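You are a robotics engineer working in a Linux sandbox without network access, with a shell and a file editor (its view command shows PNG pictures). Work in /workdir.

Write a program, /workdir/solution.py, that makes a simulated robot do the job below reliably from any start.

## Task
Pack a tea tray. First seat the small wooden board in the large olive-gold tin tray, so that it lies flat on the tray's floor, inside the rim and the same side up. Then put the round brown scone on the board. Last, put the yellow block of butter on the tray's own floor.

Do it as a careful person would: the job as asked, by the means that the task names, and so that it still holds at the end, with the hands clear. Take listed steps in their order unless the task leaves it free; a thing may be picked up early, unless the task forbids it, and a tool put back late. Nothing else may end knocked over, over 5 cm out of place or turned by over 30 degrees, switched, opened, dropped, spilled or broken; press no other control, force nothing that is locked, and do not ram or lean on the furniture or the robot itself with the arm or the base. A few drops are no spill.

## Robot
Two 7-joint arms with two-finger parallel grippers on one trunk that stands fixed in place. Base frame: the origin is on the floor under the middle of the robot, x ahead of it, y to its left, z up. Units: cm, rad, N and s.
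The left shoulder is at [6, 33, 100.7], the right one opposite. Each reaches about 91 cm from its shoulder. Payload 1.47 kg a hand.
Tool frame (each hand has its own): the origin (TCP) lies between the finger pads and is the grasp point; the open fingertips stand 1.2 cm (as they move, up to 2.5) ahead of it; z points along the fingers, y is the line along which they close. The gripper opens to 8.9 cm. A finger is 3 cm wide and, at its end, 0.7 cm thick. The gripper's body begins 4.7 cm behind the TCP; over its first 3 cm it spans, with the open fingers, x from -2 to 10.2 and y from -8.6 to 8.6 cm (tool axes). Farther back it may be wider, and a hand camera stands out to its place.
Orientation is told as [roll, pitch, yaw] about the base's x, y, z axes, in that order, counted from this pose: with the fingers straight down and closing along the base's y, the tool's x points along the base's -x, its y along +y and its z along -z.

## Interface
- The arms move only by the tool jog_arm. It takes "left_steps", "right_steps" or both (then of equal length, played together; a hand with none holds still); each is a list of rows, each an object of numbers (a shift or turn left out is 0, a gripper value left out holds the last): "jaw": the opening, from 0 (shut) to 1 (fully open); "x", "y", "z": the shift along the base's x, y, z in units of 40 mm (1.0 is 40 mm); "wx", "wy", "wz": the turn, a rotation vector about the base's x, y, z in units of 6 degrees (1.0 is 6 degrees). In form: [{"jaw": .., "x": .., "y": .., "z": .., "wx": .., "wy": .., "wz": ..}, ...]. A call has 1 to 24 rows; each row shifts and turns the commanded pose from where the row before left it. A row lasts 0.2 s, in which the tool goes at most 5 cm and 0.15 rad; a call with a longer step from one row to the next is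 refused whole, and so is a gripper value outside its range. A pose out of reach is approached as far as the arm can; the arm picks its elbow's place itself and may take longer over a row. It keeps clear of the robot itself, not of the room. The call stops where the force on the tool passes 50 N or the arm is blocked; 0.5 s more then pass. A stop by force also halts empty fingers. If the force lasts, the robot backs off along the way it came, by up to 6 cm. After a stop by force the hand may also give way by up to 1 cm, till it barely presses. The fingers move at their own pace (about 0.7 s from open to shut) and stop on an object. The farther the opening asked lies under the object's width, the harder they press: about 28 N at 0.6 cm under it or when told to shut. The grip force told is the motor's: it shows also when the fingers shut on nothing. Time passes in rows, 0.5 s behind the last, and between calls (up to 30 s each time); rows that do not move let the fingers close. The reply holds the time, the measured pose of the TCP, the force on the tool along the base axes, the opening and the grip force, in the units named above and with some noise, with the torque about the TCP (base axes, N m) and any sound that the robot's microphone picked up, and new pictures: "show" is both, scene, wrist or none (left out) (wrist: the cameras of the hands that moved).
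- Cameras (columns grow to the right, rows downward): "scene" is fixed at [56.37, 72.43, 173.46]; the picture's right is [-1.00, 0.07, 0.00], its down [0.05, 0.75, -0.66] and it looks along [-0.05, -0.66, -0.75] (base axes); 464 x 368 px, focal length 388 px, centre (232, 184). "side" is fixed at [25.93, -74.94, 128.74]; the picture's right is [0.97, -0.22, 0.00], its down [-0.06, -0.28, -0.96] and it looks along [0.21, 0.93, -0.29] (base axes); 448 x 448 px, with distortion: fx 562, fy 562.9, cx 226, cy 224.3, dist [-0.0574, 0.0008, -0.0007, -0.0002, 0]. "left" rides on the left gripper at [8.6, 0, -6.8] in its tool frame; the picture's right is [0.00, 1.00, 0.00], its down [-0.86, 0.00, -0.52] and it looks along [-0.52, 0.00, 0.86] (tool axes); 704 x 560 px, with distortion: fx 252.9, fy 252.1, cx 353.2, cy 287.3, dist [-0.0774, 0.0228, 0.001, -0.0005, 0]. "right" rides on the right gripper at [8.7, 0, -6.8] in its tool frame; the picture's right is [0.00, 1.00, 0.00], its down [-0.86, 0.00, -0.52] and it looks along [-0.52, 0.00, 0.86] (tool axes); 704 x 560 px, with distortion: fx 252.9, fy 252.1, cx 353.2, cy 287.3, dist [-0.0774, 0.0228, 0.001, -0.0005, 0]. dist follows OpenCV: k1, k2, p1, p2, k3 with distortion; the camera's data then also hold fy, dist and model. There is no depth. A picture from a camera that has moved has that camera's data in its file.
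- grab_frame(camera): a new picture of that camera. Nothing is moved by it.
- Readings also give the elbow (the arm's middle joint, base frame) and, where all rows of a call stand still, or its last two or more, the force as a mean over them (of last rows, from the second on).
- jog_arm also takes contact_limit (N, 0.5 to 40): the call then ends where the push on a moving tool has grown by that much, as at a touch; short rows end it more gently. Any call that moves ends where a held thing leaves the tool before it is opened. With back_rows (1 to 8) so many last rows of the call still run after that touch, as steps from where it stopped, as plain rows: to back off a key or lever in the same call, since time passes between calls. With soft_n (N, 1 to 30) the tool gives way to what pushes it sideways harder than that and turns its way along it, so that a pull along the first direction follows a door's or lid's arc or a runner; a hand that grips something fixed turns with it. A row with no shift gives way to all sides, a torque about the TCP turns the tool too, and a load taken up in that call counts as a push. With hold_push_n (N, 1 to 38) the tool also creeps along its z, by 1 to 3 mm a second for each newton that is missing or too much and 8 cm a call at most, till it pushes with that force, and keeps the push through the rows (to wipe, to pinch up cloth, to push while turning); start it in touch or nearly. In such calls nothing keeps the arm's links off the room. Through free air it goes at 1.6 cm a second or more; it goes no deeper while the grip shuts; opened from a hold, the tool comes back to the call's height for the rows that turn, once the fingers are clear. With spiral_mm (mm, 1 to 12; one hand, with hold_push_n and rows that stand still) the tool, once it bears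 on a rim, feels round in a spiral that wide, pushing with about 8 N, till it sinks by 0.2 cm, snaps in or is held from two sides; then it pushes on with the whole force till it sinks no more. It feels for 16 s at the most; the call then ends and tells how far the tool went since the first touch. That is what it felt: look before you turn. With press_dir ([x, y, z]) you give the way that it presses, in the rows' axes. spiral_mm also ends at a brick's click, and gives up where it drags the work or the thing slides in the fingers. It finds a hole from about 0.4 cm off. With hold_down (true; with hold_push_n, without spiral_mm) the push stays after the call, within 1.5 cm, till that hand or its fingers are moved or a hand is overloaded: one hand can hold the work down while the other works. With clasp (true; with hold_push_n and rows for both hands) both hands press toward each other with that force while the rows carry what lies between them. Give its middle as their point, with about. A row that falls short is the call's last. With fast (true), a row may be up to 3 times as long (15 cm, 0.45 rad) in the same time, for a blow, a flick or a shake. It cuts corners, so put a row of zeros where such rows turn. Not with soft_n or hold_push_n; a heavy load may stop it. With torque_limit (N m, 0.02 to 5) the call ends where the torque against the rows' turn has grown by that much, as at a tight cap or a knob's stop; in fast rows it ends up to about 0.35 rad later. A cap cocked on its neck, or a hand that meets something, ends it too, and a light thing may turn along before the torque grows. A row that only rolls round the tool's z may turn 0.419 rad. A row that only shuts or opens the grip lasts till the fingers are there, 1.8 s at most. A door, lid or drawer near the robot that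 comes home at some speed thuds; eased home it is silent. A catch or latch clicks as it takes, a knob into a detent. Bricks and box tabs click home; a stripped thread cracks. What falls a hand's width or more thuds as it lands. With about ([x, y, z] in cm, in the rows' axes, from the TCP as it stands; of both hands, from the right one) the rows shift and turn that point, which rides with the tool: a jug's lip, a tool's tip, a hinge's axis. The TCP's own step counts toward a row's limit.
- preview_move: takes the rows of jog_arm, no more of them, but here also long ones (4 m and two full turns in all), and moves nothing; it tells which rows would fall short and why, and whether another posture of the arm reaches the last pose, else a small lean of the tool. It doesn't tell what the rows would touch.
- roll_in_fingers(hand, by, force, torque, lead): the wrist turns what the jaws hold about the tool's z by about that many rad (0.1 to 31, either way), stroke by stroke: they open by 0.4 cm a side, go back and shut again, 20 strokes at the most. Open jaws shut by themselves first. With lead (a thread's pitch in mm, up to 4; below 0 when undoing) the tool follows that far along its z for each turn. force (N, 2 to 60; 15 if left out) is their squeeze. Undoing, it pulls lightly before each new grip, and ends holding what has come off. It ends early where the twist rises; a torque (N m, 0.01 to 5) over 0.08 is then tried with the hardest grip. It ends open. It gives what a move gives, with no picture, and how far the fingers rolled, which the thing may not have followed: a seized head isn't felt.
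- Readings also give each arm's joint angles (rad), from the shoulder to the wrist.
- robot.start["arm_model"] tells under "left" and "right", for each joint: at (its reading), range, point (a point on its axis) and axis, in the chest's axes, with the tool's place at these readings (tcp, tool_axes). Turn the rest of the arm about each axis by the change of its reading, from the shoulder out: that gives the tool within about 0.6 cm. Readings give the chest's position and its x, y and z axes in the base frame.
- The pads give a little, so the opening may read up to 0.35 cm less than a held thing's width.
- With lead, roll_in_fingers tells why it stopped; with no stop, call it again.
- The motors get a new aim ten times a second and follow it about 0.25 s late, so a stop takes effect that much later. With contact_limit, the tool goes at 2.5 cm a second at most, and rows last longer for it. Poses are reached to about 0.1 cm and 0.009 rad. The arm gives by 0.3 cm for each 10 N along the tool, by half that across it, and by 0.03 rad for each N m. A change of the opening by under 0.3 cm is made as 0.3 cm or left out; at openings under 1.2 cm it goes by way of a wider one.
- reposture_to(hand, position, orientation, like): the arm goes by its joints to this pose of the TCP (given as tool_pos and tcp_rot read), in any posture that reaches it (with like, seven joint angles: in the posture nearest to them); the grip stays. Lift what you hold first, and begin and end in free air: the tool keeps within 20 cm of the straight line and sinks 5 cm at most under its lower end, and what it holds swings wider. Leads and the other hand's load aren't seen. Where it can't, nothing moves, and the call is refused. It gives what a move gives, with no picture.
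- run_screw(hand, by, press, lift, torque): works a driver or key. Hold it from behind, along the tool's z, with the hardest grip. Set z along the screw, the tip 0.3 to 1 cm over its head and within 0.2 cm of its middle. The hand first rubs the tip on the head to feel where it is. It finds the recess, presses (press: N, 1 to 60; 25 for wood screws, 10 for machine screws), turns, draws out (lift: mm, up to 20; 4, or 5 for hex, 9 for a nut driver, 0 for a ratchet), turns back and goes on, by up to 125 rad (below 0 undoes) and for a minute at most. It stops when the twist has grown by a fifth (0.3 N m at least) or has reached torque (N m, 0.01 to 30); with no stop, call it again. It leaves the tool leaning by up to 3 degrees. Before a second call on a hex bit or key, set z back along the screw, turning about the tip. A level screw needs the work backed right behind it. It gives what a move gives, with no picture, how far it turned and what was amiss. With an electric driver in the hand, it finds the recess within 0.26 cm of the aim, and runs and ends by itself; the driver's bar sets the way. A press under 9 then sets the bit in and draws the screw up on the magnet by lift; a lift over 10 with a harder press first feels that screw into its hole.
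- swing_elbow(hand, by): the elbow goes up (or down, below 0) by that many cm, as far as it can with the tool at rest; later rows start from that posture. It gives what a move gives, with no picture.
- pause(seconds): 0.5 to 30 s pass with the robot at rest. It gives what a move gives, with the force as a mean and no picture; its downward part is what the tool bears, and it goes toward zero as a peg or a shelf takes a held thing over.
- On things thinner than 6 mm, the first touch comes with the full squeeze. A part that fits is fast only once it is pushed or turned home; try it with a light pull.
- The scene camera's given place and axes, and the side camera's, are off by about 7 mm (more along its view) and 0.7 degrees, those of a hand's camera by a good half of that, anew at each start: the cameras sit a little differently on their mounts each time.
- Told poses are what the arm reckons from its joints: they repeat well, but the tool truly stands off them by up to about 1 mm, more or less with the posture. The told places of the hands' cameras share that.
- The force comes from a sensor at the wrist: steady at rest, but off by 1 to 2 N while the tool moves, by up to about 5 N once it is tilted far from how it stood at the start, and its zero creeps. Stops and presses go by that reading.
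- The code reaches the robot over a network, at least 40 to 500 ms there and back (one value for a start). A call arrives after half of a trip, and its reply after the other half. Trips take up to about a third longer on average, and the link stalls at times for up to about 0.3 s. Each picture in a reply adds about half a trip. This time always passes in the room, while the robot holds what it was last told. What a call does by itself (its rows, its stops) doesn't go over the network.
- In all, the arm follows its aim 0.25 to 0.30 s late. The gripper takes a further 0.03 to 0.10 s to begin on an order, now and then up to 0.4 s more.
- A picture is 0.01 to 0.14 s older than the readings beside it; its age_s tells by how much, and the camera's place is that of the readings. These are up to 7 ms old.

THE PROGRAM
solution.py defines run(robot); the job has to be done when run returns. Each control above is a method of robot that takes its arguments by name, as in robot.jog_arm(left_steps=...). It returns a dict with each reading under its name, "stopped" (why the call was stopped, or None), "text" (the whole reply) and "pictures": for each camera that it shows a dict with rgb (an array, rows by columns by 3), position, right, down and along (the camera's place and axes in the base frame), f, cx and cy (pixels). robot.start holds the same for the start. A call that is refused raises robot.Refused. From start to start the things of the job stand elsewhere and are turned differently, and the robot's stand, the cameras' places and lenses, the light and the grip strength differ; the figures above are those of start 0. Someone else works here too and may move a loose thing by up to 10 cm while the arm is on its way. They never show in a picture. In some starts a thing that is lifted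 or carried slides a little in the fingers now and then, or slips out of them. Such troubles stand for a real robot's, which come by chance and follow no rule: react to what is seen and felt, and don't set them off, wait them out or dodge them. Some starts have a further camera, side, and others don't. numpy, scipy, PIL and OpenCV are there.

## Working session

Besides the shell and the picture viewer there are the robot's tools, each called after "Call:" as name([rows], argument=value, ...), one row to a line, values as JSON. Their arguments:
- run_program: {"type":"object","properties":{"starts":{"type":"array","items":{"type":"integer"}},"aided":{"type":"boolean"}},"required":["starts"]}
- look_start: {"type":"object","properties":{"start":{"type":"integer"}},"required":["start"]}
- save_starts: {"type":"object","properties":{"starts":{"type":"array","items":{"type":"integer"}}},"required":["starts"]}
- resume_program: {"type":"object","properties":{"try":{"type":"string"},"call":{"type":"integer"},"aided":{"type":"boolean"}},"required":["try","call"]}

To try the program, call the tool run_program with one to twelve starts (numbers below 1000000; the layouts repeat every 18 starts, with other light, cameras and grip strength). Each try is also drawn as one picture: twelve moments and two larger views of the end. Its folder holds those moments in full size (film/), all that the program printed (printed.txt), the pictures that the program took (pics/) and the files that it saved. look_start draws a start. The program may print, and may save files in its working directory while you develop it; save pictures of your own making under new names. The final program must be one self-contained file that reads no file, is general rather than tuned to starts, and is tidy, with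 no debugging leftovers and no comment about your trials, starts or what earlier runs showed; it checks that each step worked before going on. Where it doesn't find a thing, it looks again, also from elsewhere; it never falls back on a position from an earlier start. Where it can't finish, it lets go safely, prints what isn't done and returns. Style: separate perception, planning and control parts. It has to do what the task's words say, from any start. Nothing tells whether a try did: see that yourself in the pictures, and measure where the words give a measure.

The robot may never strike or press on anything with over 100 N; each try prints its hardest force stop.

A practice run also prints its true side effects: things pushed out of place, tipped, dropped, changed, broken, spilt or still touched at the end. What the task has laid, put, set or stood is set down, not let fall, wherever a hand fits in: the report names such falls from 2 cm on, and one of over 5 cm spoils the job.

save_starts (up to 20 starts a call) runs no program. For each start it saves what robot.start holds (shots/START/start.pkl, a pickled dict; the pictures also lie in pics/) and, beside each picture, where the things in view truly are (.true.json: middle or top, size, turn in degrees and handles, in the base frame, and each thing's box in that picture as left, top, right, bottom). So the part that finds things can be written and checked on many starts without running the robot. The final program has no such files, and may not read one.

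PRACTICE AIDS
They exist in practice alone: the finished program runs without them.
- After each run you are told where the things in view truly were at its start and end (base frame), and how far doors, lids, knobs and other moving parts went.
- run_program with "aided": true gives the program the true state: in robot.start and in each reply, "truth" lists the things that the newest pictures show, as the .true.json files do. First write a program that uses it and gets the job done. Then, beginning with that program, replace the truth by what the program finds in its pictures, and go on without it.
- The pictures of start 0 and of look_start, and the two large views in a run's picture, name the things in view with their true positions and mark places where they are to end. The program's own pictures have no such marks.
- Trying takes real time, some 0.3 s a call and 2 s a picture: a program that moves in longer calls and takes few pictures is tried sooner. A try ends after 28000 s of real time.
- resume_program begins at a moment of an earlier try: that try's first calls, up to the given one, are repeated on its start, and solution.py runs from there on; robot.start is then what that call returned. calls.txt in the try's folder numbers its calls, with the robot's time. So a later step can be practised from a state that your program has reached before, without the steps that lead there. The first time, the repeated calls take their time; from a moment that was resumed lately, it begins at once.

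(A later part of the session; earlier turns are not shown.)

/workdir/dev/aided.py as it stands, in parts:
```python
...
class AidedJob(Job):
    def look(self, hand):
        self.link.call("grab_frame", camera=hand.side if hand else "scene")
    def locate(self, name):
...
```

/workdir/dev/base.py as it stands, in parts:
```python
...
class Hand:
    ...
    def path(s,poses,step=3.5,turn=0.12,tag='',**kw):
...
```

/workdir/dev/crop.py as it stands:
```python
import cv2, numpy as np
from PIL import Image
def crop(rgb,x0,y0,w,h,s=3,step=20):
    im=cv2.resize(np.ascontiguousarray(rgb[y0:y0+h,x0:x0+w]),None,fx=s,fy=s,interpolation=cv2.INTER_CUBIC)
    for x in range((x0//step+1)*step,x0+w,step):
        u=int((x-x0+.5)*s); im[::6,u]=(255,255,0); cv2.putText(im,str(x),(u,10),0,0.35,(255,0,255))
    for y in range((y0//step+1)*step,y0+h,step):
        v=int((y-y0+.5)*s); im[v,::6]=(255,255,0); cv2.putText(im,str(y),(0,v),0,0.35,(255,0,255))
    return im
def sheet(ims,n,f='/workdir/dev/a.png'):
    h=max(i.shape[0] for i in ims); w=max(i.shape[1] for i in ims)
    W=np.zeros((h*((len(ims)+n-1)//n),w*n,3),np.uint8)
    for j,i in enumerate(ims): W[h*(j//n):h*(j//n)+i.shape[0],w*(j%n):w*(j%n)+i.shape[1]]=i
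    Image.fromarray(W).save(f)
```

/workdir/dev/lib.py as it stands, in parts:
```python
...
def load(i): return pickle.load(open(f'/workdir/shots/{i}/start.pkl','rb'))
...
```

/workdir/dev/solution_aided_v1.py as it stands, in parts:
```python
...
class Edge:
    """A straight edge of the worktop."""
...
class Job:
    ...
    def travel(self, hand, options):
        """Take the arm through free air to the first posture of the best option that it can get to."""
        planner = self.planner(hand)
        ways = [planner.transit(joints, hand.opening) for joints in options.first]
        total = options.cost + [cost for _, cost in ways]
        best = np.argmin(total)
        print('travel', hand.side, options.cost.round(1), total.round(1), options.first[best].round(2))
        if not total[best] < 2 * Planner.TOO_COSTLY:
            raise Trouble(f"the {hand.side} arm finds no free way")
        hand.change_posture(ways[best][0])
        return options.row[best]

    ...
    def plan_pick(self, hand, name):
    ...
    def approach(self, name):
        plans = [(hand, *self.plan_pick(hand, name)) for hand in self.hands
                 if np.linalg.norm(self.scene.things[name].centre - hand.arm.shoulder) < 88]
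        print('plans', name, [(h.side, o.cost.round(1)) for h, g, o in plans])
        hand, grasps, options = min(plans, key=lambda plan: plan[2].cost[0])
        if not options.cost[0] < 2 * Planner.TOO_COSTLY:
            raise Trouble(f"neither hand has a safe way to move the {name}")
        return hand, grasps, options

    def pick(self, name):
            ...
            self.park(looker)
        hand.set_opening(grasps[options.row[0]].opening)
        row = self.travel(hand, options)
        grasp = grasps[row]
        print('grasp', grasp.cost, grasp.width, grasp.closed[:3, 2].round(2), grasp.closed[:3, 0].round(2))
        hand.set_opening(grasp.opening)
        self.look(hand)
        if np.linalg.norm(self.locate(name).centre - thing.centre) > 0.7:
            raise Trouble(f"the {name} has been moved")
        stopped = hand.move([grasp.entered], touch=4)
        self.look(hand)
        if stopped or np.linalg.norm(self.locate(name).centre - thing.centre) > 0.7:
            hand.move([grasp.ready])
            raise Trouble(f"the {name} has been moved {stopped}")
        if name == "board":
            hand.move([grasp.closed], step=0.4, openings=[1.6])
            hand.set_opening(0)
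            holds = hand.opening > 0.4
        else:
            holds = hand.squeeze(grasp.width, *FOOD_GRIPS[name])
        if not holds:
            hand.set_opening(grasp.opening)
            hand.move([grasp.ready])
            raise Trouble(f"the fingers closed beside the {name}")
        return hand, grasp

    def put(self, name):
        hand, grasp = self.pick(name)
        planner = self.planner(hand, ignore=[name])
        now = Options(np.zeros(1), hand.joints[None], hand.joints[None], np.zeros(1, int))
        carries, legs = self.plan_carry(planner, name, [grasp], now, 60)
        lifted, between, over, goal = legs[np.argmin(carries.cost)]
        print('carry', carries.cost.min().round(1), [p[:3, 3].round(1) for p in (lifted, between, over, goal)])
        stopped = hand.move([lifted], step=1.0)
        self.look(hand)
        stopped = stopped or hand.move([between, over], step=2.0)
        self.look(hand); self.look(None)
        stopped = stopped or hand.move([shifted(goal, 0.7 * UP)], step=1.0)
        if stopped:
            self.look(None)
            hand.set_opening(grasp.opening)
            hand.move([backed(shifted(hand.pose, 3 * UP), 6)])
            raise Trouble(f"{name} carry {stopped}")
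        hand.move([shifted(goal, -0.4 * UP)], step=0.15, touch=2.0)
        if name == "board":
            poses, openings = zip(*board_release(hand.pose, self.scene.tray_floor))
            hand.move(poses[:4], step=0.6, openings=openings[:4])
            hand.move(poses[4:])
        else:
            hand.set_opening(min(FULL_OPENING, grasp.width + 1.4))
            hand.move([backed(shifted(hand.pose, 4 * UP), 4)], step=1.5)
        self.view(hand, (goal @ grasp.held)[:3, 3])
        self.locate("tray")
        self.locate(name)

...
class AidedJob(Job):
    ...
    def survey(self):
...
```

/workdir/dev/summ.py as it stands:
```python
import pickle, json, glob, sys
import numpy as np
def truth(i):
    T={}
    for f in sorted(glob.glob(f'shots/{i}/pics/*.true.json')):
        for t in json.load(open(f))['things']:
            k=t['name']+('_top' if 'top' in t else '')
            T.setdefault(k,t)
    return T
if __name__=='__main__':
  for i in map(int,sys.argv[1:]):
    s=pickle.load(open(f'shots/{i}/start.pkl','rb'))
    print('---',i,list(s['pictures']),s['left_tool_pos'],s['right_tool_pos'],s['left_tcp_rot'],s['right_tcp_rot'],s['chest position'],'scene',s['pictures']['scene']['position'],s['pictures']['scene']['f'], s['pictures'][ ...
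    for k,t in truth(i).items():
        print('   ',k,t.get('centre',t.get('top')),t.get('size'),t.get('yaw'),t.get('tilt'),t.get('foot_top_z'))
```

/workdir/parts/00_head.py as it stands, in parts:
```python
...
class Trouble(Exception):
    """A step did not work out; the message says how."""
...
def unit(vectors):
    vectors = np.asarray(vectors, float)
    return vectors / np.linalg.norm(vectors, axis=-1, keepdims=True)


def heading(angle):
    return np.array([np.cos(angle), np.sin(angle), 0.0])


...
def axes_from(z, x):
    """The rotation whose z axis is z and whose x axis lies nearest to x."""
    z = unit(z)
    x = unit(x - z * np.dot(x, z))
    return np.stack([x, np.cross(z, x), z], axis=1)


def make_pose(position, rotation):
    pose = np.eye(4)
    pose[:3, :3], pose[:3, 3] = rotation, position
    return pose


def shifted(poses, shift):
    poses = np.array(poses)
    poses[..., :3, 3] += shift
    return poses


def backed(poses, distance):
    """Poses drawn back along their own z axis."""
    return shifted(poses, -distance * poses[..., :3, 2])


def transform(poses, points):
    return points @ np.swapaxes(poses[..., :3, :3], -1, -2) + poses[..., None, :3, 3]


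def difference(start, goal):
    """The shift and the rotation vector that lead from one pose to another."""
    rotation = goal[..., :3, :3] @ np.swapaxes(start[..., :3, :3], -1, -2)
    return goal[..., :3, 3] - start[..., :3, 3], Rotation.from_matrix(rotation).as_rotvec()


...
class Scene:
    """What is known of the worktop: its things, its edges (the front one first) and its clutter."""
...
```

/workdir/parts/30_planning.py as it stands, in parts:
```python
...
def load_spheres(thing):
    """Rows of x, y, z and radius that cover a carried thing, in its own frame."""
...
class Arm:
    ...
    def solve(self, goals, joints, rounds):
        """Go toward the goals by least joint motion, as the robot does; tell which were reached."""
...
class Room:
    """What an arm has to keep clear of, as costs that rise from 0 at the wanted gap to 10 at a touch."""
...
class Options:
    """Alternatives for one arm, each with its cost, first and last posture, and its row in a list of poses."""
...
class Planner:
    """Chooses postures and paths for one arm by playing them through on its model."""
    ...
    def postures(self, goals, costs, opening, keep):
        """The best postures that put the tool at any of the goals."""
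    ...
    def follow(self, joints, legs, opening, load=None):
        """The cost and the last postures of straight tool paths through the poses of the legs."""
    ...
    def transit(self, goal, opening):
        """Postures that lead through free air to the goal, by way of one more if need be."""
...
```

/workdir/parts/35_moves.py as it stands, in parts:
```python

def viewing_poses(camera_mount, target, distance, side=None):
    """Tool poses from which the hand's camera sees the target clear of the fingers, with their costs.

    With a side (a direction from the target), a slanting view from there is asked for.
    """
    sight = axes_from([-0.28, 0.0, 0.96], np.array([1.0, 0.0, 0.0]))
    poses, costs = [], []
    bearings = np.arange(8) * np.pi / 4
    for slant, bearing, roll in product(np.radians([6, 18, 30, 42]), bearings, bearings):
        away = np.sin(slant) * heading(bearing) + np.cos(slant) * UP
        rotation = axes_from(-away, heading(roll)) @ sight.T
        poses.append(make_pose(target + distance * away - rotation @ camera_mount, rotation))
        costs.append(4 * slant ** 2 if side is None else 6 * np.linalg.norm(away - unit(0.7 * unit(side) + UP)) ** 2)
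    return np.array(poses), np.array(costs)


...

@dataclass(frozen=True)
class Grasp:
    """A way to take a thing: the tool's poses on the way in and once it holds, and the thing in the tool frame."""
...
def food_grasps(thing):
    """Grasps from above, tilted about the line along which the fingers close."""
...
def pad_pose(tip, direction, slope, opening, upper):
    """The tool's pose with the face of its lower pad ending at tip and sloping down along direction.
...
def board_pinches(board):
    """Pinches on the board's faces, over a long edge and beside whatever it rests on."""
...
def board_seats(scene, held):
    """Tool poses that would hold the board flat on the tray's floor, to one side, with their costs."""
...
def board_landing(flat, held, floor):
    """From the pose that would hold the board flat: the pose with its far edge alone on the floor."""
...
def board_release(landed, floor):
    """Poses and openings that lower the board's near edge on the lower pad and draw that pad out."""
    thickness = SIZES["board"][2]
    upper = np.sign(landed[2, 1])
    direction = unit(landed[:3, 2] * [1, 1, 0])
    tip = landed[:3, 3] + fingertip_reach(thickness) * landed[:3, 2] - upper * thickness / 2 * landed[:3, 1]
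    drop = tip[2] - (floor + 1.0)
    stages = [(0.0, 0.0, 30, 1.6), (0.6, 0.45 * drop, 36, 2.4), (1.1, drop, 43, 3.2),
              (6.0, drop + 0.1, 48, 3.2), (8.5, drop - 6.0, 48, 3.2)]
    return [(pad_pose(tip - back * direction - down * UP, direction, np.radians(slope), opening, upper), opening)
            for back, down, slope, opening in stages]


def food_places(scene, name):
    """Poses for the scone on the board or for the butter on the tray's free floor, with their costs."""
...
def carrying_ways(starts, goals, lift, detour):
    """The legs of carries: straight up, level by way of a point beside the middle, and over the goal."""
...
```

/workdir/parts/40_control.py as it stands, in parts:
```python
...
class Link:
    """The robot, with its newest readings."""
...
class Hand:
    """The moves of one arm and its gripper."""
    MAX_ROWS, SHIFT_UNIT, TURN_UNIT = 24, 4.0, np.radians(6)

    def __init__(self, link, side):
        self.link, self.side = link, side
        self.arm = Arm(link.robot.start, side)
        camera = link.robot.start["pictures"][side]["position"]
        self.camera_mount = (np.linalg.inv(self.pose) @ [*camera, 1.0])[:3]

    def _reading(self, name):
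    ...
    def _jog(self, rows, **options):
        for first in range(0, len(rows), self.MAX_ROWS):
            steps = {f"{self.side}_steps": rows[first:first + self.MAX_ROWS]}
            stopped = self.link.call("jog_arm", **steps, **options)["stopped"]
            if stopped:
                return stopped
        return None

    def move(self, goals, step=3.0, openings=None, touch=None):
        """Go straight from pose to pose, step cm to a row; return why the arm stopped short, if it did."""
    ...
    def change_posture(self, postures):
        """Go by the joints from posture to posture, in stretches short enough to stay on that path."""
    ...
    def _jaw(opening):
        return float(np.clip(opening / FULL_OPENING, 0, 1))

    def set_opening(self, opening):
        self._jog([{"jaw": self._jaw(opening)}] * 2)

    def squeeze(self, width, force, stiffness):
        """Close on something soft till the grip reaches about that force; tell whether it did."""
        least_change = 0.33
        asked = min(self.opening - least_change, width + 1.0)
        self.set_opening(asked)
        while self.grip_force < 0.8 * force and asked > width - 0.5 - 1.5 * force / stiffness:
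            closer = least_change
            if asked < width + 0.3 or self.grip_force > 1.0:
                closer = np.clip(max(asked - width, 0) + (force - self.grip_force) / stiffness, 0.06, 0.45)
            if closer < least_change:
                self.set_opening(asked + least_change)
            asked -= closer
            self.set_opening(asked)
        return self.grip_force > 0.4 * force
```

View /workdir/dev/a.png

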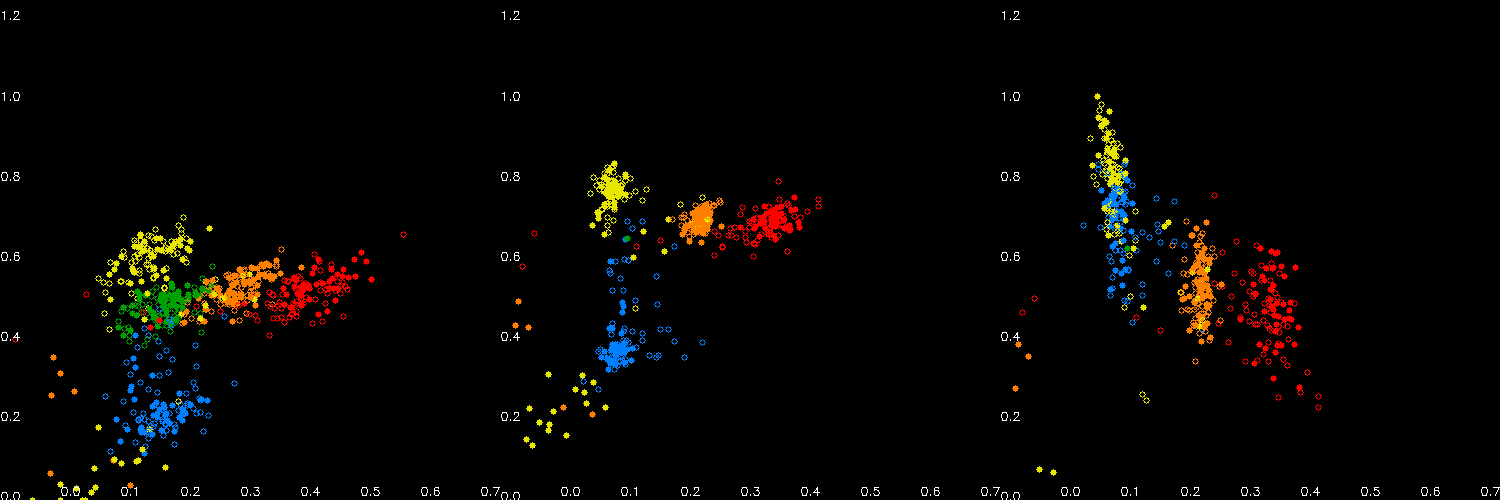

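```bash
cd /workdir && ls runs/008_start0/pics | grep png | tr '\n' ' '; echo; ls runs/008_start3/pics | grep png | tr '\n' ' '; echo; grep grab runs/008_start0/log.txt | tr -s ' ' | tr '\n' ';'; ls runs/008_start0/pics | head -8
```

```text
000_left.png 000_right.png 000_scene.png 000_side.png 006_left.png 012_left.png 015_left.png 019_left.png 022_left.png 023_scene.png 032_left.png 038_right.png 045_right.png 047_right.png 057_right.png 058_right.png 059_scene.png 060_scene.png 068_right.png 074_right.png 077_right.png 087_right.png 088_right.png 089_scene.png 090_scene.png 098_right.png 104_right.png 107_right.png 116_right.png 118_right.png 119_scene.png 120_scene.png 128_left.png 134_left.png 137_left.png 158_left.png 160_left.png 161_scene.png 169_left.png 
000_left.png 000_right.png 000_scene.png 000_side.png 006_left.png 013_left.png 015_left.png 020_left.png 023_left.png 024_scene.png 033_left.png 039_right.png 045_right.png 048_right.png 057_right.png 060_right.png 061_scene.png 069_right.png 076_left.png 082_left.png 085_left.png 092_left.png 098_left.png 101_left.png 112_left.png 115_left.png 116_scene.png 124_left.png 
 5 grab_frame left; 10 grab_frame left; 12 grab_frame left; 16 grab_frame left; 18 grab_frame left; 19 grab_frame scene; 26 grab_frame left; 31 grab_frame right; 36 grab_frame right; 38 grab_frame right; 46 grab_frame right; 47 grab_frame right; 48 grab_frame scene; 49 grab_frame scene; 56 grab_frame right; 61 grab_frame right; 63 grab_frame right; 71 grab_frame right; 72 grab_frame right; 73 grab_frame scene; 74 grab_frame scene; 81 grab_frame right; 86 grab_frame right; 88 grab_frame right; 96 grab_frame right; 98 grab_frame right; 99 grab_frame scene; 100 grab_frame scene; 107 grab_frame left; 112 grab_frame left; 114 grab_frame left; 133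 grab_frame left; 135 grab_frame left; 136 grab_frame scene; 143 grab_frame left;000_left.json
000_left.png
000_right.json
000_right.png
000_scene.json
000_scene.png
000_side.json
000_side.png
```

```bash
cd /workdir && python3 - <<'EOF'
import sys; sys.path.insert(0,'/workdir/dev')
from crop import *
from PIL import Image
import numpy as np
ims=[np.array(Image.open(f'/workdir/runs/008_start0/pics/{n}_left.png').convert('RGB')) for n in ('128','137','158','169')]
sheet([cv2.resize(i,None,fx=.8,fy=.8) for i in ims],2)
EOF
```

```text
(no output)
```

View /workdir/dev/a.png

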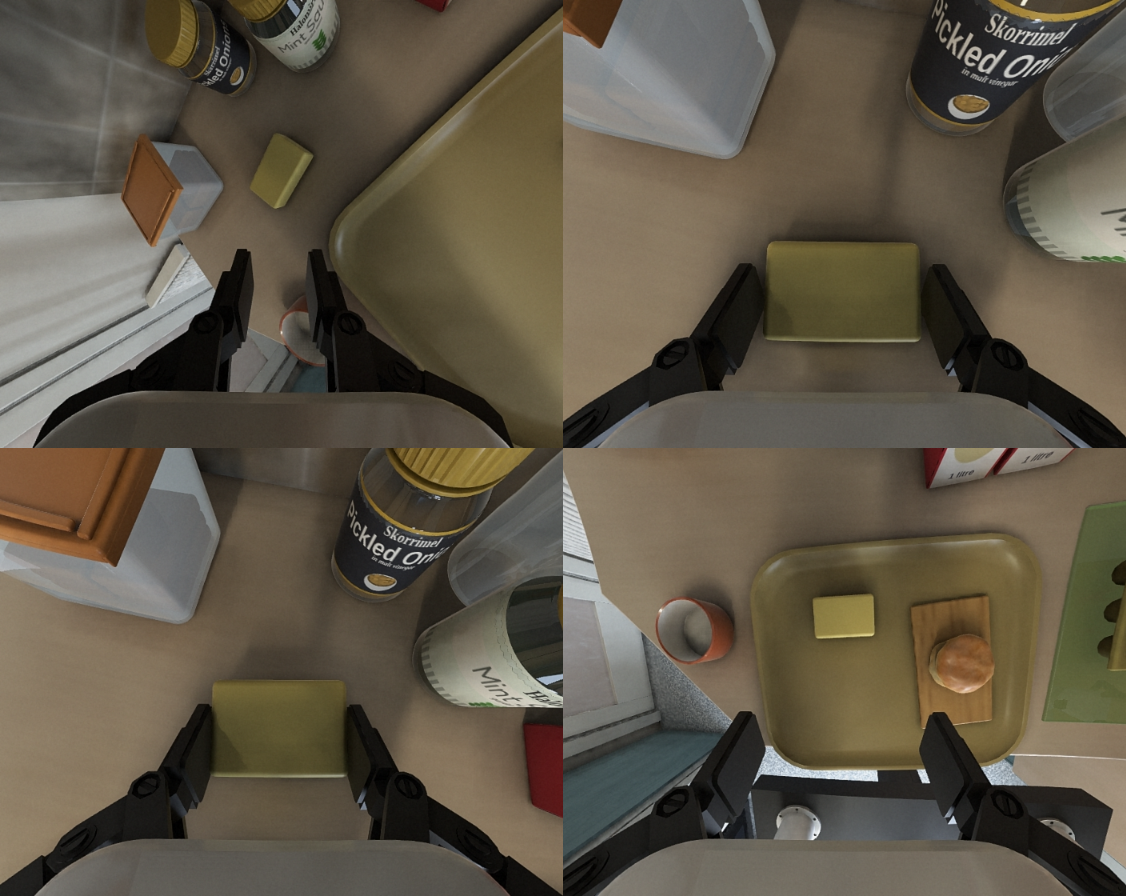

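```bash
cd /workdir && cat > solution.py <<'EOF'
def run(robot):
    def show(tag, r):
        print(tag, 'w', r['left_width'], 'g', r['left_finger_force'], 'Fz', r['left_wrist_force'][2], 'STOP' if r['stopped'] else '', end=' | ')
    def jaw(w, n=2, quiet=False):
        r=robot.jog_arm(left_steps=[{'jaw': w/8.9}]*n)
        if not quiet: show('%.2f'%w, r)
    for target in (4.9,4.82,4.75,4.7,4.65,4.6,4.55,4.5,4.4):
        jaw(5.6,quiet=True); jaw(target+0.35,quiet=True); jaw(target); show('p', robot.pause(seconds=1))
        jaw(5.6,quiet=True); jaw(5.2,quiet=True); jaw(4.85); print()
    jaw(7)
    robot.jog_arm(left_steps=[{'z':0.5,'x':-0.3}]*4)
EOF
```

```text
(no output)
```

Call:
resume_program(try="008_start3", call=80)

```text
start 3: the program ran to its end; ended at 214 s after 65 calls; force stops 0; side effects: none; picture: runs/010_start3/film.png
truly, at the start (base frame, cm): narrow pine board middle [58.0, 24.0, 95.9], turned -90.0 degrees; tin tray top [56.0, -4.5, 91.4], turned 3.0 degrees; scone middle [47.8, -30.1, 94.0], turned -96.0 degrees; block of butter middle [73.0, 23.5, 92.3], turned -153.0 degrees; tin tray middle [56.0, -4.5, 91.9], turned 3.0 degrees; ramekin middle [58.0, 24.0, 93.3], turned -90.0 degrees; bag of wraps middle [61.3, -37.9, 101.1]; soya carton middle [79.0, -9.5, 101.4], turned -82.0 degrees
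truly, at the end (base frame, cm): narrow pine board middle [56.2, -12.9, 91.8], turned -80.0 degrees; tin tray top [56.0, -4.5, 91.4], turned 3.0 degrees; scone middle [56.3, -12.9, 94.6], turned -59.0 degrees; block of butter middle [75.9, 16.7, 92.3], turned -154.0 degrees; ramekin middle [58.0, 24.0, 93.3], turned -90.0 degrees; shortcake biscuit middle [88.0, 26.0, 94.4], turned -88.0 degrees; biscuit tub lid middle [88.0, 29.0, 99.9], turned -90.0 degrees; shortcake biscuit middle [88.0, 26.0, 93.2], turned -89.0 degrees; mint sauce jar middle [85.0, 1.0, 96.3], turned -90.0 degrees; shortcake biscuit middle [88.0, 26.0, 92.0], turned -90.0 degrees; biscuit tub middle [88.0, 29.0, 95.2], turned -90.0 degrees; pickled onions jar middle [92.0, 9.0, 96.3], turned -90.0 degrees; shortcake biscuit middle [88.0, 32.0, 94.4], turned -92.0 degrees; shortcake biscuit middle [88.0, 32.0, 93.2], turned -91.0 degrees; shortcake biscuit middle [88.0, 32.0, 92.0], turned -90.0 degrees; soya carton middle [79.0, -9.5, 101.4], turned -82.0 degrees
truly, parts that move: pan unit drawer slides from 0 (shut) to 370 (open) mm: 0 at the start, 0 to 0 on the way, 0 at the end; corner unit drawer slides from 0 (shut) to 370 (open) mm: 0 at the start, 0 to 0 on the way, 0 at the end
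4.90 w 4.93 g 0.6 Fz 0.1  | p w 4.93 g 0.8 Fz 0.3  | 4.85 w 4.88 g 1.6 Fz 0.0  | 
4.82 w 4.88 g 1.8 Fz 0.1  | p w 4.88 g 2.0 Fz -0.1  | 4.85 w 5.08 g 0.0 Fz 0.0 STOP | 
4.75 w 4.75 g 0.4 Fz 0.1 STOP | p w 4.75 g 1.0 Fz -0.4  | 4.85 w 4.88 g 0.1 Fz 0.3  | 
4.70 w 4.75 g 2.2 Fz 0.0  | p w 4.75 g 1.9 Fz 0.2  | 4.85 w 4.84 g 0.1 Fz -0.1  | 
4.65 w 4.64 g 3.9 Fz 0.2  | p w 4.64 g 3.8 Fz 0.2  | 4.85 w 4.84 g 0.1 Fz 0.0  | 
4.60 w 4.69 g 2.6 Fz 0.0  | p w 4.69 g 3.7 Fz 0.4  | 4.85 w 4.88 g 0.2 Fz -0.1  | 
4.55 w 4.64 g 4.4 Fz 0.2  | p w 4.64 g 3.5 Fz 0.4  | 4.85 w 4.84 g 0.1 Fz 0.4  | 
4.50 w 4.6 g 4.9 Fz 0.5  | p w 4.6 g 4.8 Fz 0.8  | 4.85 w 4.84 g 0.4 Fz 0.3  | 
4.40 w 4.55 g 7.8 Fz 0.7  | p w 4.55 g 7.4 Fz 1.0  | 4.85 w 4.84 g 0.5 Fz 0.0  | 
7.00 w 6.95 g 0.1 Fz 0.0  |
```

```bash
cd /workdir && python3 - <<'EOF'
import json,glob
for f in sorted(glob.glob('runs/008_*/calls.jsonl')):
    out=[]
    for l in open(f):
        d=json.loads(l)
        if d['call']!='jog_arm': continue
        t=[x for x in d.get('truth',[]) if x['name']=='scone']
        for s in ('left','right'):
            if t and 5.3<d[s+'_width']<6.95 and abs(d[s+'_tool_pos'][0]-t[0]['centre'][0])<3 and abs(d[s+'_tool_pos'][1]-t[0]['centre'][1])<3:
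                out.append('%.2f/%.1f dz%.1f%s'%(d[s+'_width'],d[s+'_finger_force'],t[0]['centre'][2]-d[s+'_tool_pos'][2],' STOP' if d['stopped'] and 'left the' in d['stopped'] else ''))
    print(f[9:15],' | '.join(out))
EOF
```

```text
start0 6.80/0.2 dz-0.5 | 6.36/1.2 dz-0.5 STOP | 6.15/10.6 dz-0.5 STOP | 6.01/5.2 dz-1.3 STOP | 6.76/0.1 dz-0.5 | 6.32/1.3 dz-0.5 | 6.19/8.2 dz-0.4 STOP | 6.05/4.6 dz-1.6 STOP | 6.80/0.0 dz-0.6 | 6.45/1.1 dz-0.6 STOP | 5.92/2.5 dz-0.6 | 5.88/2.1 dz-0.6 | 5.88/2.2 dz-1.3 STOP
start3 6.80/0.0 dz-0.3 | 6.36/1.0 dz-0.4 | 6.12/5.2 dz-0.3 STOP | 5.92/2.3 dz-0.4 | 5.92/2.4 dz-0.4 | 5.92/1.8 dz-0.4 | 5.92/2.6 dz-0.3
start4 6.81/0.2 dz-0.6 | 6.36/1.5 dz-0.6 | 5.99/3.6 dz-0.6 | 5.96/2.6 dz-0.6 | 5.96/3.2 dz-0.6 | 5.96/2.6 dz-0.6 | 5.99/3.2 dz-0.6
start5 6.81/0.1 dz-0.5 | 6.19/1.5 dz-0.6 | 6.11/10.5 dz-0.5 STOP | 5.85/2.6 dz-0.5 | 5.85/2.9 dz-0.5 | 5.85/3.1 dz-0.6 | 5.85/2.7 dz-0.5
start6 6.80/0.1 dz-0.5 | 6.40/1.5 dz-0.6 | 5.96/3.7 dz-0.7 | 5.92/2.8 dz-0.7 | 5.92/3.3 dz-0.7 | 5.92/2.8 dz-0.7 | 5.92/2.8 dz-0.6
start7 6.80/0.2 dz-0.5 | 6.32/1.0 dz-0.6 | 5.92/2.9 dz-0.6 | 5.88/2.3 dz-0.6 | 5.88/1.4 dz-1.0 | 5.88/1.4 dz-0.9 | 5.88/1.7 dz-0.9
start8 6.79/0.1 dz-0.5 | 6.28/1.0 dz-0.6 | 5.89/10.4 dz-0.5 STOP | 5.97/2.0 dz-0.5 | 5.97/2.3 dz-0.5 | 5.97/2.2 dz-0.6 | 5.97/3.1 dz-0.5
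start9 6.81/0.0 dz-0.5 | 6.33/2.4 dz-0.6 | 6.72/0.1 dz-0.5 | 6.09/3.1 dz-0.6 | 6.03/2.2 dz-0.6 | 6.03/2.6 dz-0.6 | 6.03/2.4 dz-0.6 | 6.03/2.2 dz-0.5
```

```bash
cd /workdir && cp dev/solution_aided_v1.py solution.py && cat > /tmp/t.py <<'EOF'
import sys, time, pickle; sys.path[:0]=['/workdir','/workdir/dev']
import numpy as np, solution as S
from summ import truth
np.set_printoptions(precision=2, suppress=True, linewidth=200)
class Fake:
    class Refused(Exception): pass
    def __init__(s,i): s.start=pickle.load(open(f'/workdir/shots/{i}/start.pkl','rb')); s.start['truth']=list(truth(i).values())
for i in (0,2,3,7,12,15):
    j=S.AidedJob(Fake(i)); j.survey(); E=j.scene.edges
    for edges in (E,E[:1],[S.Edge(E[0].inward,E[0].offset)]):
        j.scene.edges=edges
        if edges is not E and edges[0] is not E[0]: j.scene.edge_distance=lambda p: np.full(len(p),-50.)
        g,o=j.plan_pick(j.hands[0],'board'); G=g[o.row[0]]
        print(i,len(edges),o.cost[0].round(1),'slope %.0f'%np.degrees(G.cost/12),G.closed[:3,2],G.closed[:3,0],G.entered[:3,3]-j.scene.things['board'].centre)
EOF
python3 /tmp/t.py
```

```text
0 2 3.6 slope 8 [-0.   -0.99 -0.14] [1. 0. 0.] [-6.8   3.62  0.4 ]
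0 1 6.3 slope 24 [-0.   -0.91 -0.41] [1. 0. 0.] [-6.8   3.08  0.76]
0 1 6.3 slope 24 [-0.   -0.91 -0.41] [1. 0. 0.] [-6.8   3.08  0.76]
2 2 3.5 slope 8 [-0.   -0.99 -0.14] [1. 0. 0.] [-6.8   3.62  0.4 ]
2 1 6.2 slope 24 [-0.   -0.91 -0.41] [1. 0. 0.] [-6.8   3.08  0.76]
2 1 6.2 slope 24 [-0.   -0.91 -0.41] [1. 0. 0.] [-6.8   3.08  0.76]
3 2 3.6 slope 8 [-0.   -0.99 -0.14] [1. 0. 0.] [-6.8   3.62  0.4 ]
3 1 6.2 slope 24 [-0.   -0.91 -0.41] [1. 0. 0.] [-6.8   3.08  0.76]
3 1 6.2 slope 24 [-0.   -0.91 -0.41] [1. 0. 0.] [-6.8   3.08  0.76]
7 2 3.8 slope 8 [-0.   -0.99 -0.14] [1. 0. 0.] [-6.8   3.62  0.4 ]
7 1 6.1 slope 24 [-0.   -0.91 -0.41] [1. 0. 0.] [-6.8   3.08  0.76]
7 1 6.1 slope 24 [-0.   -0.91 -0.41] [1. 0. 0.] [-6.8   3.08  0.76]
12 2 9.4 slope 8 [ 0.7  -0.7  -0.14] [-0.71 -0.71  0.  ] [-7.37 -2.25  0.4 ]
12 1 11.4 slope 24 [ 0.65 -0.65 -0.41] [-0.71 -0.71 -0.  ] [-6.99 -2.63  0.76]
12 1 11.4 slope 24 [ 0.65 -0.65 -0.41] [-0.71 -0.71 -0.  ] [-6.99 -2.63  0.76]
15 2 3.4 slope 8 [-0.   -0.99 -0.14] [1. 0. 0.] [-6.8   3.62  0.4 ]
15 1 6.1 slope 24 [-0.   -0.91 -0.41] [1. 0. 0.] [-6.8   3.08  0.76]
15 1 6.1 slope 24 [-0.   -0.91 -0.41] [1. 0. 0.] [-6.8   3.08  0.76]
```

```bash
cd /workdir && python3 - <<'EOF'
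import re
p='parts/35_moves.py'; s=open(p).read()
a=s.index('def viewing_poses'); b=s.index('@dataclass(frozen=True)\nclass Grasp')
s=s[:a]+'''def sighting_pose(camera_mount, camera, direction, roll):
    """The tool's pose with its camera at a place, seeing along a direction well clear of the fingers."""
    sight = axes_from([-0.28, 0.0, 0.96], np.array([1.0, 0.0, 0.0]))
    rotation = axes_from(direction, heading(roll)) @ sight.T
    return make_pose(camera - rotation @ camera_mount, rotation)


def viewing_poses(camera_mount, target, distance, side=None):
    """Tool poses from which the hand's camera sees the target, with their costs.

    With a side (a direction from the target), a slanting and upright view from there is asked for.
    """
    poses, costs = [], []
    bearings = np.arange(8) * np.pi / 4 + (0.0 if side is None else np.arctan2(side[1], side[0]))
    for slant, bearing, roll in product(np.radians([6, 18, 30, 42]), bearings, bearings):
        away = np.sin(slant) * heading(bearing) + np.cos(slant) * UP
        poses.append(sighting_pose(camera_mount, target + distance * away, -away, roll))
        if side is None:
            costs.append(4 * slant ** 2)
        else:
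            costs.append(10 * np.sum((away - unit(0.35 * side + UP)) ** 2) + 4 * (1 + heading(roll) @ side))
    return np.array(poses), np.array(costs)


def parking_poses(camera_mount, shoulder, target):
    """Tool poses out to the arm's own side from which its camera watches the target, with their costs."""
    poses, costs = [], []
    for bearing, reach, roll in product(np.radians([-20, 0, 20, 40, 60, 80]), (34, 42), np.arange(8) * np.pi / 4):
        camera = shoulder + reach * heading(bearing * np.sign(shoulder[1])) + 27 * UP
        direction = unit(target - camera)
        poses.append(sighting_pose(camera_mount, camera, direction - 0.15 * UP, roll))
        costs.append(0.004 * (np.linalg.norm(target - camera) - 58) ** 2 + 0.5 * (1 - heading(roll) @ direction))
    return np.array(poses), np.array(costs)


'''+s[b:]
s+='''

def set_downs(scene, name, grasp, places):
    """The tool's poses that set a held thing down at its goal, with their costs."""
    if name == "board":
        return board_seats(scene, grasp.held)
    return places[0] @ np.linalg.inv(grasp.held), places[1]


def plan_carries(planner, scene, name, grasps, options, keep):
    """For grasps made in the options' last postures: ways to carry the thing, and the legs of each."""
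    places = None if name == "board" else food_places(scene, name)
    rows, goals, costs = [], [], []
    for index, grasp in enumerate(grasps):
        poses, cost = set_downs(scene, name, grasp, places)
        spin = np.linalg.norm(difference(grasp.closed, poses)[1], axis=1)
        stretch = np.maximum(np.linalg.norm(poses[:, :3, 3] - planner.arm.shoulder, axis=1) - 60, 0)
        chosen = np.argsort(cost + 0.5 * spin + 0.1 * stretch + planner.random.random(len(cost)))[:keep]
        rows += [index] * len(chosen)
        goals += list(poses[chosen])
        costs += list(cost[chosen])
    lifts, detours = ((1.2, 3.0), (0,)) if name == "board" else ((2.6, 5.5, 9.0), (0, -5, 5, -10, 10))
    index, lift, detour = np.transpose(list(product(range(len(rows)), lifts, detours)))
    rows, goals, costs = (np.array(values)[index.astype(int)] for values in (rows, goals, costs))
    held = np.array([grasp.held for grasp in grasps])[rows]
    legs = carrying_ways(np.array([grasp.closed for grasp in grasps])[rows], goals, lift, detour)
    spheres = load_spheres(scene.things[name])
    load = np.dstack([transform(held, spheres[:, :3]), np.tile(spheres[:, 3], (len(held), 1))])
    width = max(grasp.width for grasp in grasps)
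    rise, joints = planner.follow(options.last[rows], legs[:1], width)
    carry, joints = planner.follow(joints, legs[1:], width, load)
    if name == "board":
        goals = np.array([board_landing(goal, one, scene.tray_floor) for goal, one in zip(goals, held)])
        releases = np.array([board_release(goal, scene.tray_floor)[0] for goal in goals])
        landing, joints = planner.follow(joints, [goals], width)
        joints = planner.arm.solve(releases[:, 2], joints, 5)[0]
        landing = np.maximum(landing, planner.follow(joints, [releases[:, 3], releases[:, 4]], 3.2)[0])
    else:
        landing = planner.follow(joints, [goals], min(FULL_OPENING, width + 1.4))[0]
    total = options.cost[rows] + costs + 0.35 * lift + 0.08 * np.abs(detour) + 0.5 * (rise + carry + landing)
    return Options(total, options.first[rows], joints, rows), np.stack([*legs, goals], axis=1)


def plan_grasps(planner, scene, name):
    """All grasps of a thing, and the options that serve best to take it and to carry it to its goal."""
    thing = scene.things[name]
    grasps = board_pinches(thing) if name == "board" else food_grasps(thing)
    entered, ready = np.array([grasp.entered for grasp in grasps]), np.array([grasp.ready for grasp in grasps])
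    costs, openings = np.transpose([(grasp.cost, grasp.opening) for grasp in grasps])
    found = []
    for opening in np.unique(openings):
        rows = np.flatnonzero(openings == opening)
        there = planner.postures(entered[rows], costs[rows], opening, 60)
        way_in, first = planner.follow(there.last, [ready[rows[there.row]]], opening)
        found.append((there.cost + 0.5 * way_in, first, there.last, rows[there.row]))
    options = Options(*map(np.concatenate, zip(*found))).best(16)
    carries, _ = plan_carries(planner, scene, name, [grasps[row] for row in options.row], options, 8)
    options.cost = np.array([carries.cost[carries.row == index].min() for index in range(len(options.row))])
    return grasps, options.best(4)
'''
s=s.replace('''    return [(pad_pose(tip - back * direction - down * UP, direction, np.radians(slope), opening, upper), opening)
            for back, down, slope, opening in stages]''','''    poses = [pad_pose(tip - back * direction - down * UP, direction, np.radians(slope), opening, upper)
             for back, down, slope, opening in stages]
    return poses, [stage[3] for stage in stages]''')
open(p,'w').write(s)

p='parts/40_control.py'; s=open(p).read()
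a=s.index('    def set_opening')
s=s[:a]+'''    def set_opening(self, opening):
        """Drive the fingers to an opening; soft food that quivers in them ends the call early, so go on then."""
        for _ in range(3):
            if not self._jog([{"jaw": self._jaw(opening)}] * 2):
                return

    def squeeze(self, width, force, stiffness):
        """Close on something soft in the gripper's least steps, for about that force; tell whether it is held."""
        aim = width - force / stiffness
        for asked in np.arange(aim, min(width + 1.1, self.opening - self.LEAST_CHANGE), self.LEAST_CHANGE)[::-1]:
            self.set_opening(asked)
            if self.grip_force > force:
                return True
        closer = min(self.LEAST_CHANGE, 0.5 * force / stiffness)
        for asked in aim - closer * np.arange(1, 4):
            if self.grip_force > 0.5 * force:
                return True
            if closer < self.LEAST_CHANGE:
                self.set_opening(asked + self.LEAST_CHANGE)
            self.set_opening(asked)
        return self.grip_force > 0.4 * force
'''
s=s.replace("MAX_ROWS, SHIFT_UNIT, TURN_UNIT = 24, 4.0, np.radians(6)","MAX_ROWS, SHIFT_UNIT, TURN_UNIT, LEAST_CHANGE = 24, 4.0, np.radians(6), 0.33")
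open(p,'w').write(s)
EOF
cat > parts/50_job.py <<'EOF'


# ======================================================================================
# The job
# ======================================================================================

# For each food: the grip force that holds it without a dent, and its stiffness in N per cm.
FOOD_GRIPS = {"scone": (3.7, 3.5), "butter": (3.6, 18.0)}


class Job:
    def __init__(self, robot):
        self.link = Link(robot)
        self.hands = [Hand(self.link, side) for side in ("left", "right")]
        self.scene = Scene()
        self.parked = set()

    def other(self, hand):
        return self.hands[hand is self.hands[0]]

    def planner(self, hand, ignore=(), alone=False):
        centres, radii = self.other(hand).spheres()
        bulky = (radii > 2.8) & (not alone)
        return Planner(hand.arm, hand.joints, Room(self.scene, (centres[bulky], radii[bulky]), ignore))

    def nearest_hand(self, *points):
        return min(self.hands, key=lambda hand: max(np.linalg.norm(point - hand.arm.shoulder) for point in points))

    def travel(self, hand, options):
        """Take the arm through free air to the first posture of the best option that it can get to."""
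        planner = self.planner(hand)
        ways = [planner.transit(joints, hand.opening) for joints in options.first]
        total = options.cost + [cost for _, cost in ways]
        best = np.argmin(total)
        print('travel', hand.side, options.cost.round(1), total.round(1), options.first[best].round(2))
        if not total[best] < 2 * Planner.TOO_COSTLY:
            raise Trouble(f"the {hand.side} arm finds no free way")
        self.parked.discard(hand)
        hand.change_posture(ways[best][0])
        return options.row[best]

    def go_to_any(self, hand, poses, costs):
        planner = self.planner(hand)
        self.travel(hand, planner.postures(poses, costs, hand.opening, 4))

    def park(self, hand):
        if hand not in self.parked:
            self.go_to_any(hand, *parking_poses(hand.camera_mount, hand.arm.shoulder, self.scene.things["tray"].centre))
            self.parked.add(hand)

    def view(self, hand, target, distance=27.0, side=None):
        self.go_to_any(hand, *viewing_poses(hand.camera_mount, target, distance, side))
        self.look(hand)

    def pick(self, name):
        thing = self.scene.things[name]
        looker = self.nearest_hand(thing.centre)
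        self.park(self.other(looker))
        self.view(looker, thing.centre)
        thing = self.locate(name)
        plans = [(hand, *plan_grasps(self.planner(hand, [name], True), self.scene, name)) for hand in self.hands
                 if np.linalg.norm(thing.centre - hand.arm.shoulder) < 88]
        print('plans', name, [(h.side, o.cost.round(1)) for h, g, o in plans])
        hand, grasps, options = min(plans, key=lambda plan: plan[2].cost[0])
        if not options.cost[0] < 2 * Planner.TOO_COSTLY:
            raise Trouble(f"neither hand has a safe way to move the {name}")
        self.park(self.other(hand))
        hand.set_opening(grasps[options.row[0]].opening)
        row = self.travel(hand, options)
        grasp = grasps[row]
        print('grasp', grasp.cost, grasp.width, grasp.closed[:3, 2].round(2), grasp.closed[:3, 0].round(2))
        hand.set_opening(grasp.opening)
        self.look(hand)
        if np.linalg.norm(self.locate(name).centre - thing.centre) > 0.7:
            raise Trouble(f"the {name} has been moved")
        stopped = hand.move([grasp.entered], touch=4)
        self.look(hand); self.look(self.other(hand))
        if stopped or np.linalg.norm(self.locate(name).centre - thing.centre) > 0.7:
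            hand.move([grasp.ready])
            raise Trouble(f"the {name} has been moved {stopped}")
        if name == "board":
            hand.move([grasp.closed], step=0.4, openings=[1.6])
            hand.set_opening(0)
            holds = hand.opening > 0.4
        else:
            holds = hand.squeeze(grasp.width, *FOOD_GRIPS[name])
        if not holds:
            hand.set_opening(grasp.opening)
            hand.move([grasp.ready])
            raise Trouble(f"the fingers closed beside the {name}")
        return hand, grasp

    def carry(self, hand, name, grasp, goal, **options):
        for _ in range(5):
            stopped = hand.move([goal], **options)
            if not stopped or "touch" in options and "left the tool" not in stopped:
                return
            self.look(hand); self.look(None); self.look(self.other(hand))
            holds = hand.opening > 0.4 if name == "board" else hand.grip_force > 0.7
            print("SLIP" if "left the tool" in stopped else "BUMP", name, holds)
            if not holds or "left the tool" not in stopped:
                break
        hand.set_opening(grasp.opening)
        hand.move([backed(shifted(hand.pose, 3 * UP), 6)])
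        self.locate(name)
        raise Trouble(f"{name} carry {stopped}")

    def put(self, name):
        hand, grasp = self.pick(name)
        planner = self.planner(hand, ignore=[name])
        now = Options(np.zeros(1), hand.joints[None], hand.joints[None], np.zeros(1, int))
        carries, legs = plan_carries(planner, self.scene, name, [grasp], now, 60)
        lifted, between, over, goal = legs[np.argmin(carries.cost)]
        print('carry', carries.cost.min().round(1), [p[:3, 3].round(1) for p in (lifted, between, over, goal)])
        self.carry(hand, name, grasp, lifted, step=1.0)
        self.carry(hand, name, grasp, between, step=2.0)
        self.carry(hand, name, grasp, over, step=2.0)
        self.look(hand); self.look(None); self.look(self.other(hand))
        self.carry(hand, name, grasp, shifted(goal, 1.4 * UP), step=1.0)
        self.carry(hand, name, grasp, shifted(goal, -0.4 * UP), step=0.15, touch=2.0)
        if name == "board":
            poses, openings = board_release(hand.pose, self.scene.tray_floor)
            hand.move(poses[:4], step=0.6, openings=openings[:4])
            hand.move(poses[4:])
        else:
            hand.set_opening(min(FULL_OPENING, grasp.width + 1.4))
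            hand.move([backed(shifted(hand.pose, 4 * UP), 4)], step=1.5)
        self.view(hand, self.scene.things["tray"].centre, 36.0)
        self.locate("tray")
        self.locate(name)

    def run(self):
        self.survey()
        tray, front = self.scene.things["tray"], self.scene.edges[0]
        for hand, sign in zip(self.hands[::-1], (-1, 1)):
            self.view(hand, tray.centre + sign * 18 * np.cross(UP, front.inward) + 3 * front.inward, 42.0, -front.inward)
            self.look(None)
            if sign < 0: self.park(hand)
        for name in ("board", "scone", "butter"):
            for attempt in range(3):
                try:
                    self.put(name)
                    break
                except Trouble as trouble:
                    print("TROUBLE", trouble)
        for hand in self.hands:
            self.park(hand)
            self.look(hand)
        self.look(None)
EOF
cat parts/00* parts/3* parts/4* parts/5* dev/aided.py dev/logger.py > solution.py && python3 -c "import solution"
```

```text
(no output)
```

Call:
run_program(starts=[10,12], aided=true)

```text
start 10: the program ran to its end; ended at 200 s after 119 calls; force stops 0; side effects: none; picture: runs/011_start10/film.png
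truly, at the start (base frame, cm): narrow pine board middle [58.0, 29.0, 95.9], turned -90.0 degrees; tin tray top [56.0, -2.0, 91.4], turned 0.0 degrees; scone middle [48.5, -34.4, 94.0], turned 64.0 degrees; block of butter middle [81.6, 18.6, 92.3], turned 138.0 degrees; tin tray middle [56.0, -2.0, 91.9], turned 0.0 degrees; bag of wraps middle [61.3, -32.9, 101.1]; red egg box middle [61.5, -37.0, 95.4], turned -86.0 degrees; bag of herbs middle [62.0, -45.6, 100.6]
truly, at the end (base frame, cm): narrow pine board middle [55.9, -10.3, 91.8], turned -85.0 degrees; tin tray top [56.0, -2.0, 91.4], turned 0.0 degrees; scone middle [55.9, -10.6, 94.6], turned 79.0 degrees; block of butter middle [58.0, 3.9, 92.7], turned 89.0 degrees; bag of herbs middle [62.0, -45.6, 100.6]; bag of wraps middle [61.3, -32.9, 101.1]; red egg box middle [61.5, -37.0, 95.4], turned -86.0 degrees; green glass board middle [59.0, -46.5, 91.3], turned -90.0 degrees; red apple middle [61.9, -59.0, 95.8], turned 54.0 degrees; ramekin middle [58.0, 29.0, 93.3], turned -90.0 degrees; red apple middle [59.4, -65.6, 95.7], turned 125.0 degrees; bunch of bananas middle [64.7, -66.0, 102.6], turned -74.0 degrees; clear fruit bowl middle [64.0, -63.5, 97.9], turned -90.0 degrees; orange middle [68.3, -61.2, 95.9]; dinner plate middle [64.0, -63.5, 92.8], turned -90.0 degrees
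truly, parts that move: pan unit drawer slides from 0 (shut) to 370 (open) mm: 0 at the start, 0 to 0 on the way, 0 at the end; corner unit drawer slides from 0 (shut) to 370 (open) mm: 0 at the start, 0 to 0 on the way, 0 at the end

start 12: the program ran to its end; ended at 217 s after 137 calls; force stops 0; side effects: none; picture: runs/011_start12/film.png
truly, at the start (base frame, cm): narrow pine board middle [16.9, 65.1, 95.9], turned -45.0 degrees; tin tray top [37.5, 41.7, 91.4], turned 45.0 degrees; scone middle [55.1, 12.9, 94.0], turned 37.0 degrees; block of butter middle [20.7, 79.7, 92.3], turned 25.0 degrees; ramekin middle [16.9, 65.1, 93.3], turned -45.0 degrees; biscuit tub lid middle [34.6, 89.8, 99.9], turned -45.0 degrees; bag of wraps middle [63.0, 23.6, 101.1]; shortcake biscuit middle [32.5, 91.9, 94.4], turned -47.0 degrees; biscuit tub middle [34.6, 89.8, 95.2], turned -45.0 degrees; shortcake biscuit middle [32.5, 91.9, 93.2], turned -46.0 degrees; shortcake biscuit middle [36.7, 87.7, 94.4], turned -43.0 degrees; shortcake biscuit middle [32.5, 91.9, 92.0], turned -45.0 degrees; shortcake biscuit middle [36.7, 87.7, 93.2], turned -44.0 degrees; shortcake biscuit middle [36.7, 87.7, 92.0], turned -45.0 degrees
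truly, at the end (base frame, cm): narrow pine board middle [43.9, 35.7, 91.8], turned -43.0 degrees; tin tray top [37.5, 41.7, 91.4], turned 45.0 degrees; scone middle [44.1, 35.7, 94.6], turned 46.0 degrees; block of butter middle [33.2, 46.0, 92.7], turned -45.0 degrees; ramekin middle [16.9, 65.1, 93.3], turned -45.0 degrees; tin tray middle [37.5, 41.7, 91.9], turned 45.0 degrees; biscuit tub lid middle [34.6, 89.8, 99.9], turned -45.0 degrees
truly, parts that move: pan unit drawer slides from 0 (shut) to 370 (open) mm: 0 at the start, 0 to 0 on the way, 0 at the end; corner unit drawer slides from 0 (shut) to 370 (open) mm: 0 at the start, 0 to 0 on the way, 0 at the end
```

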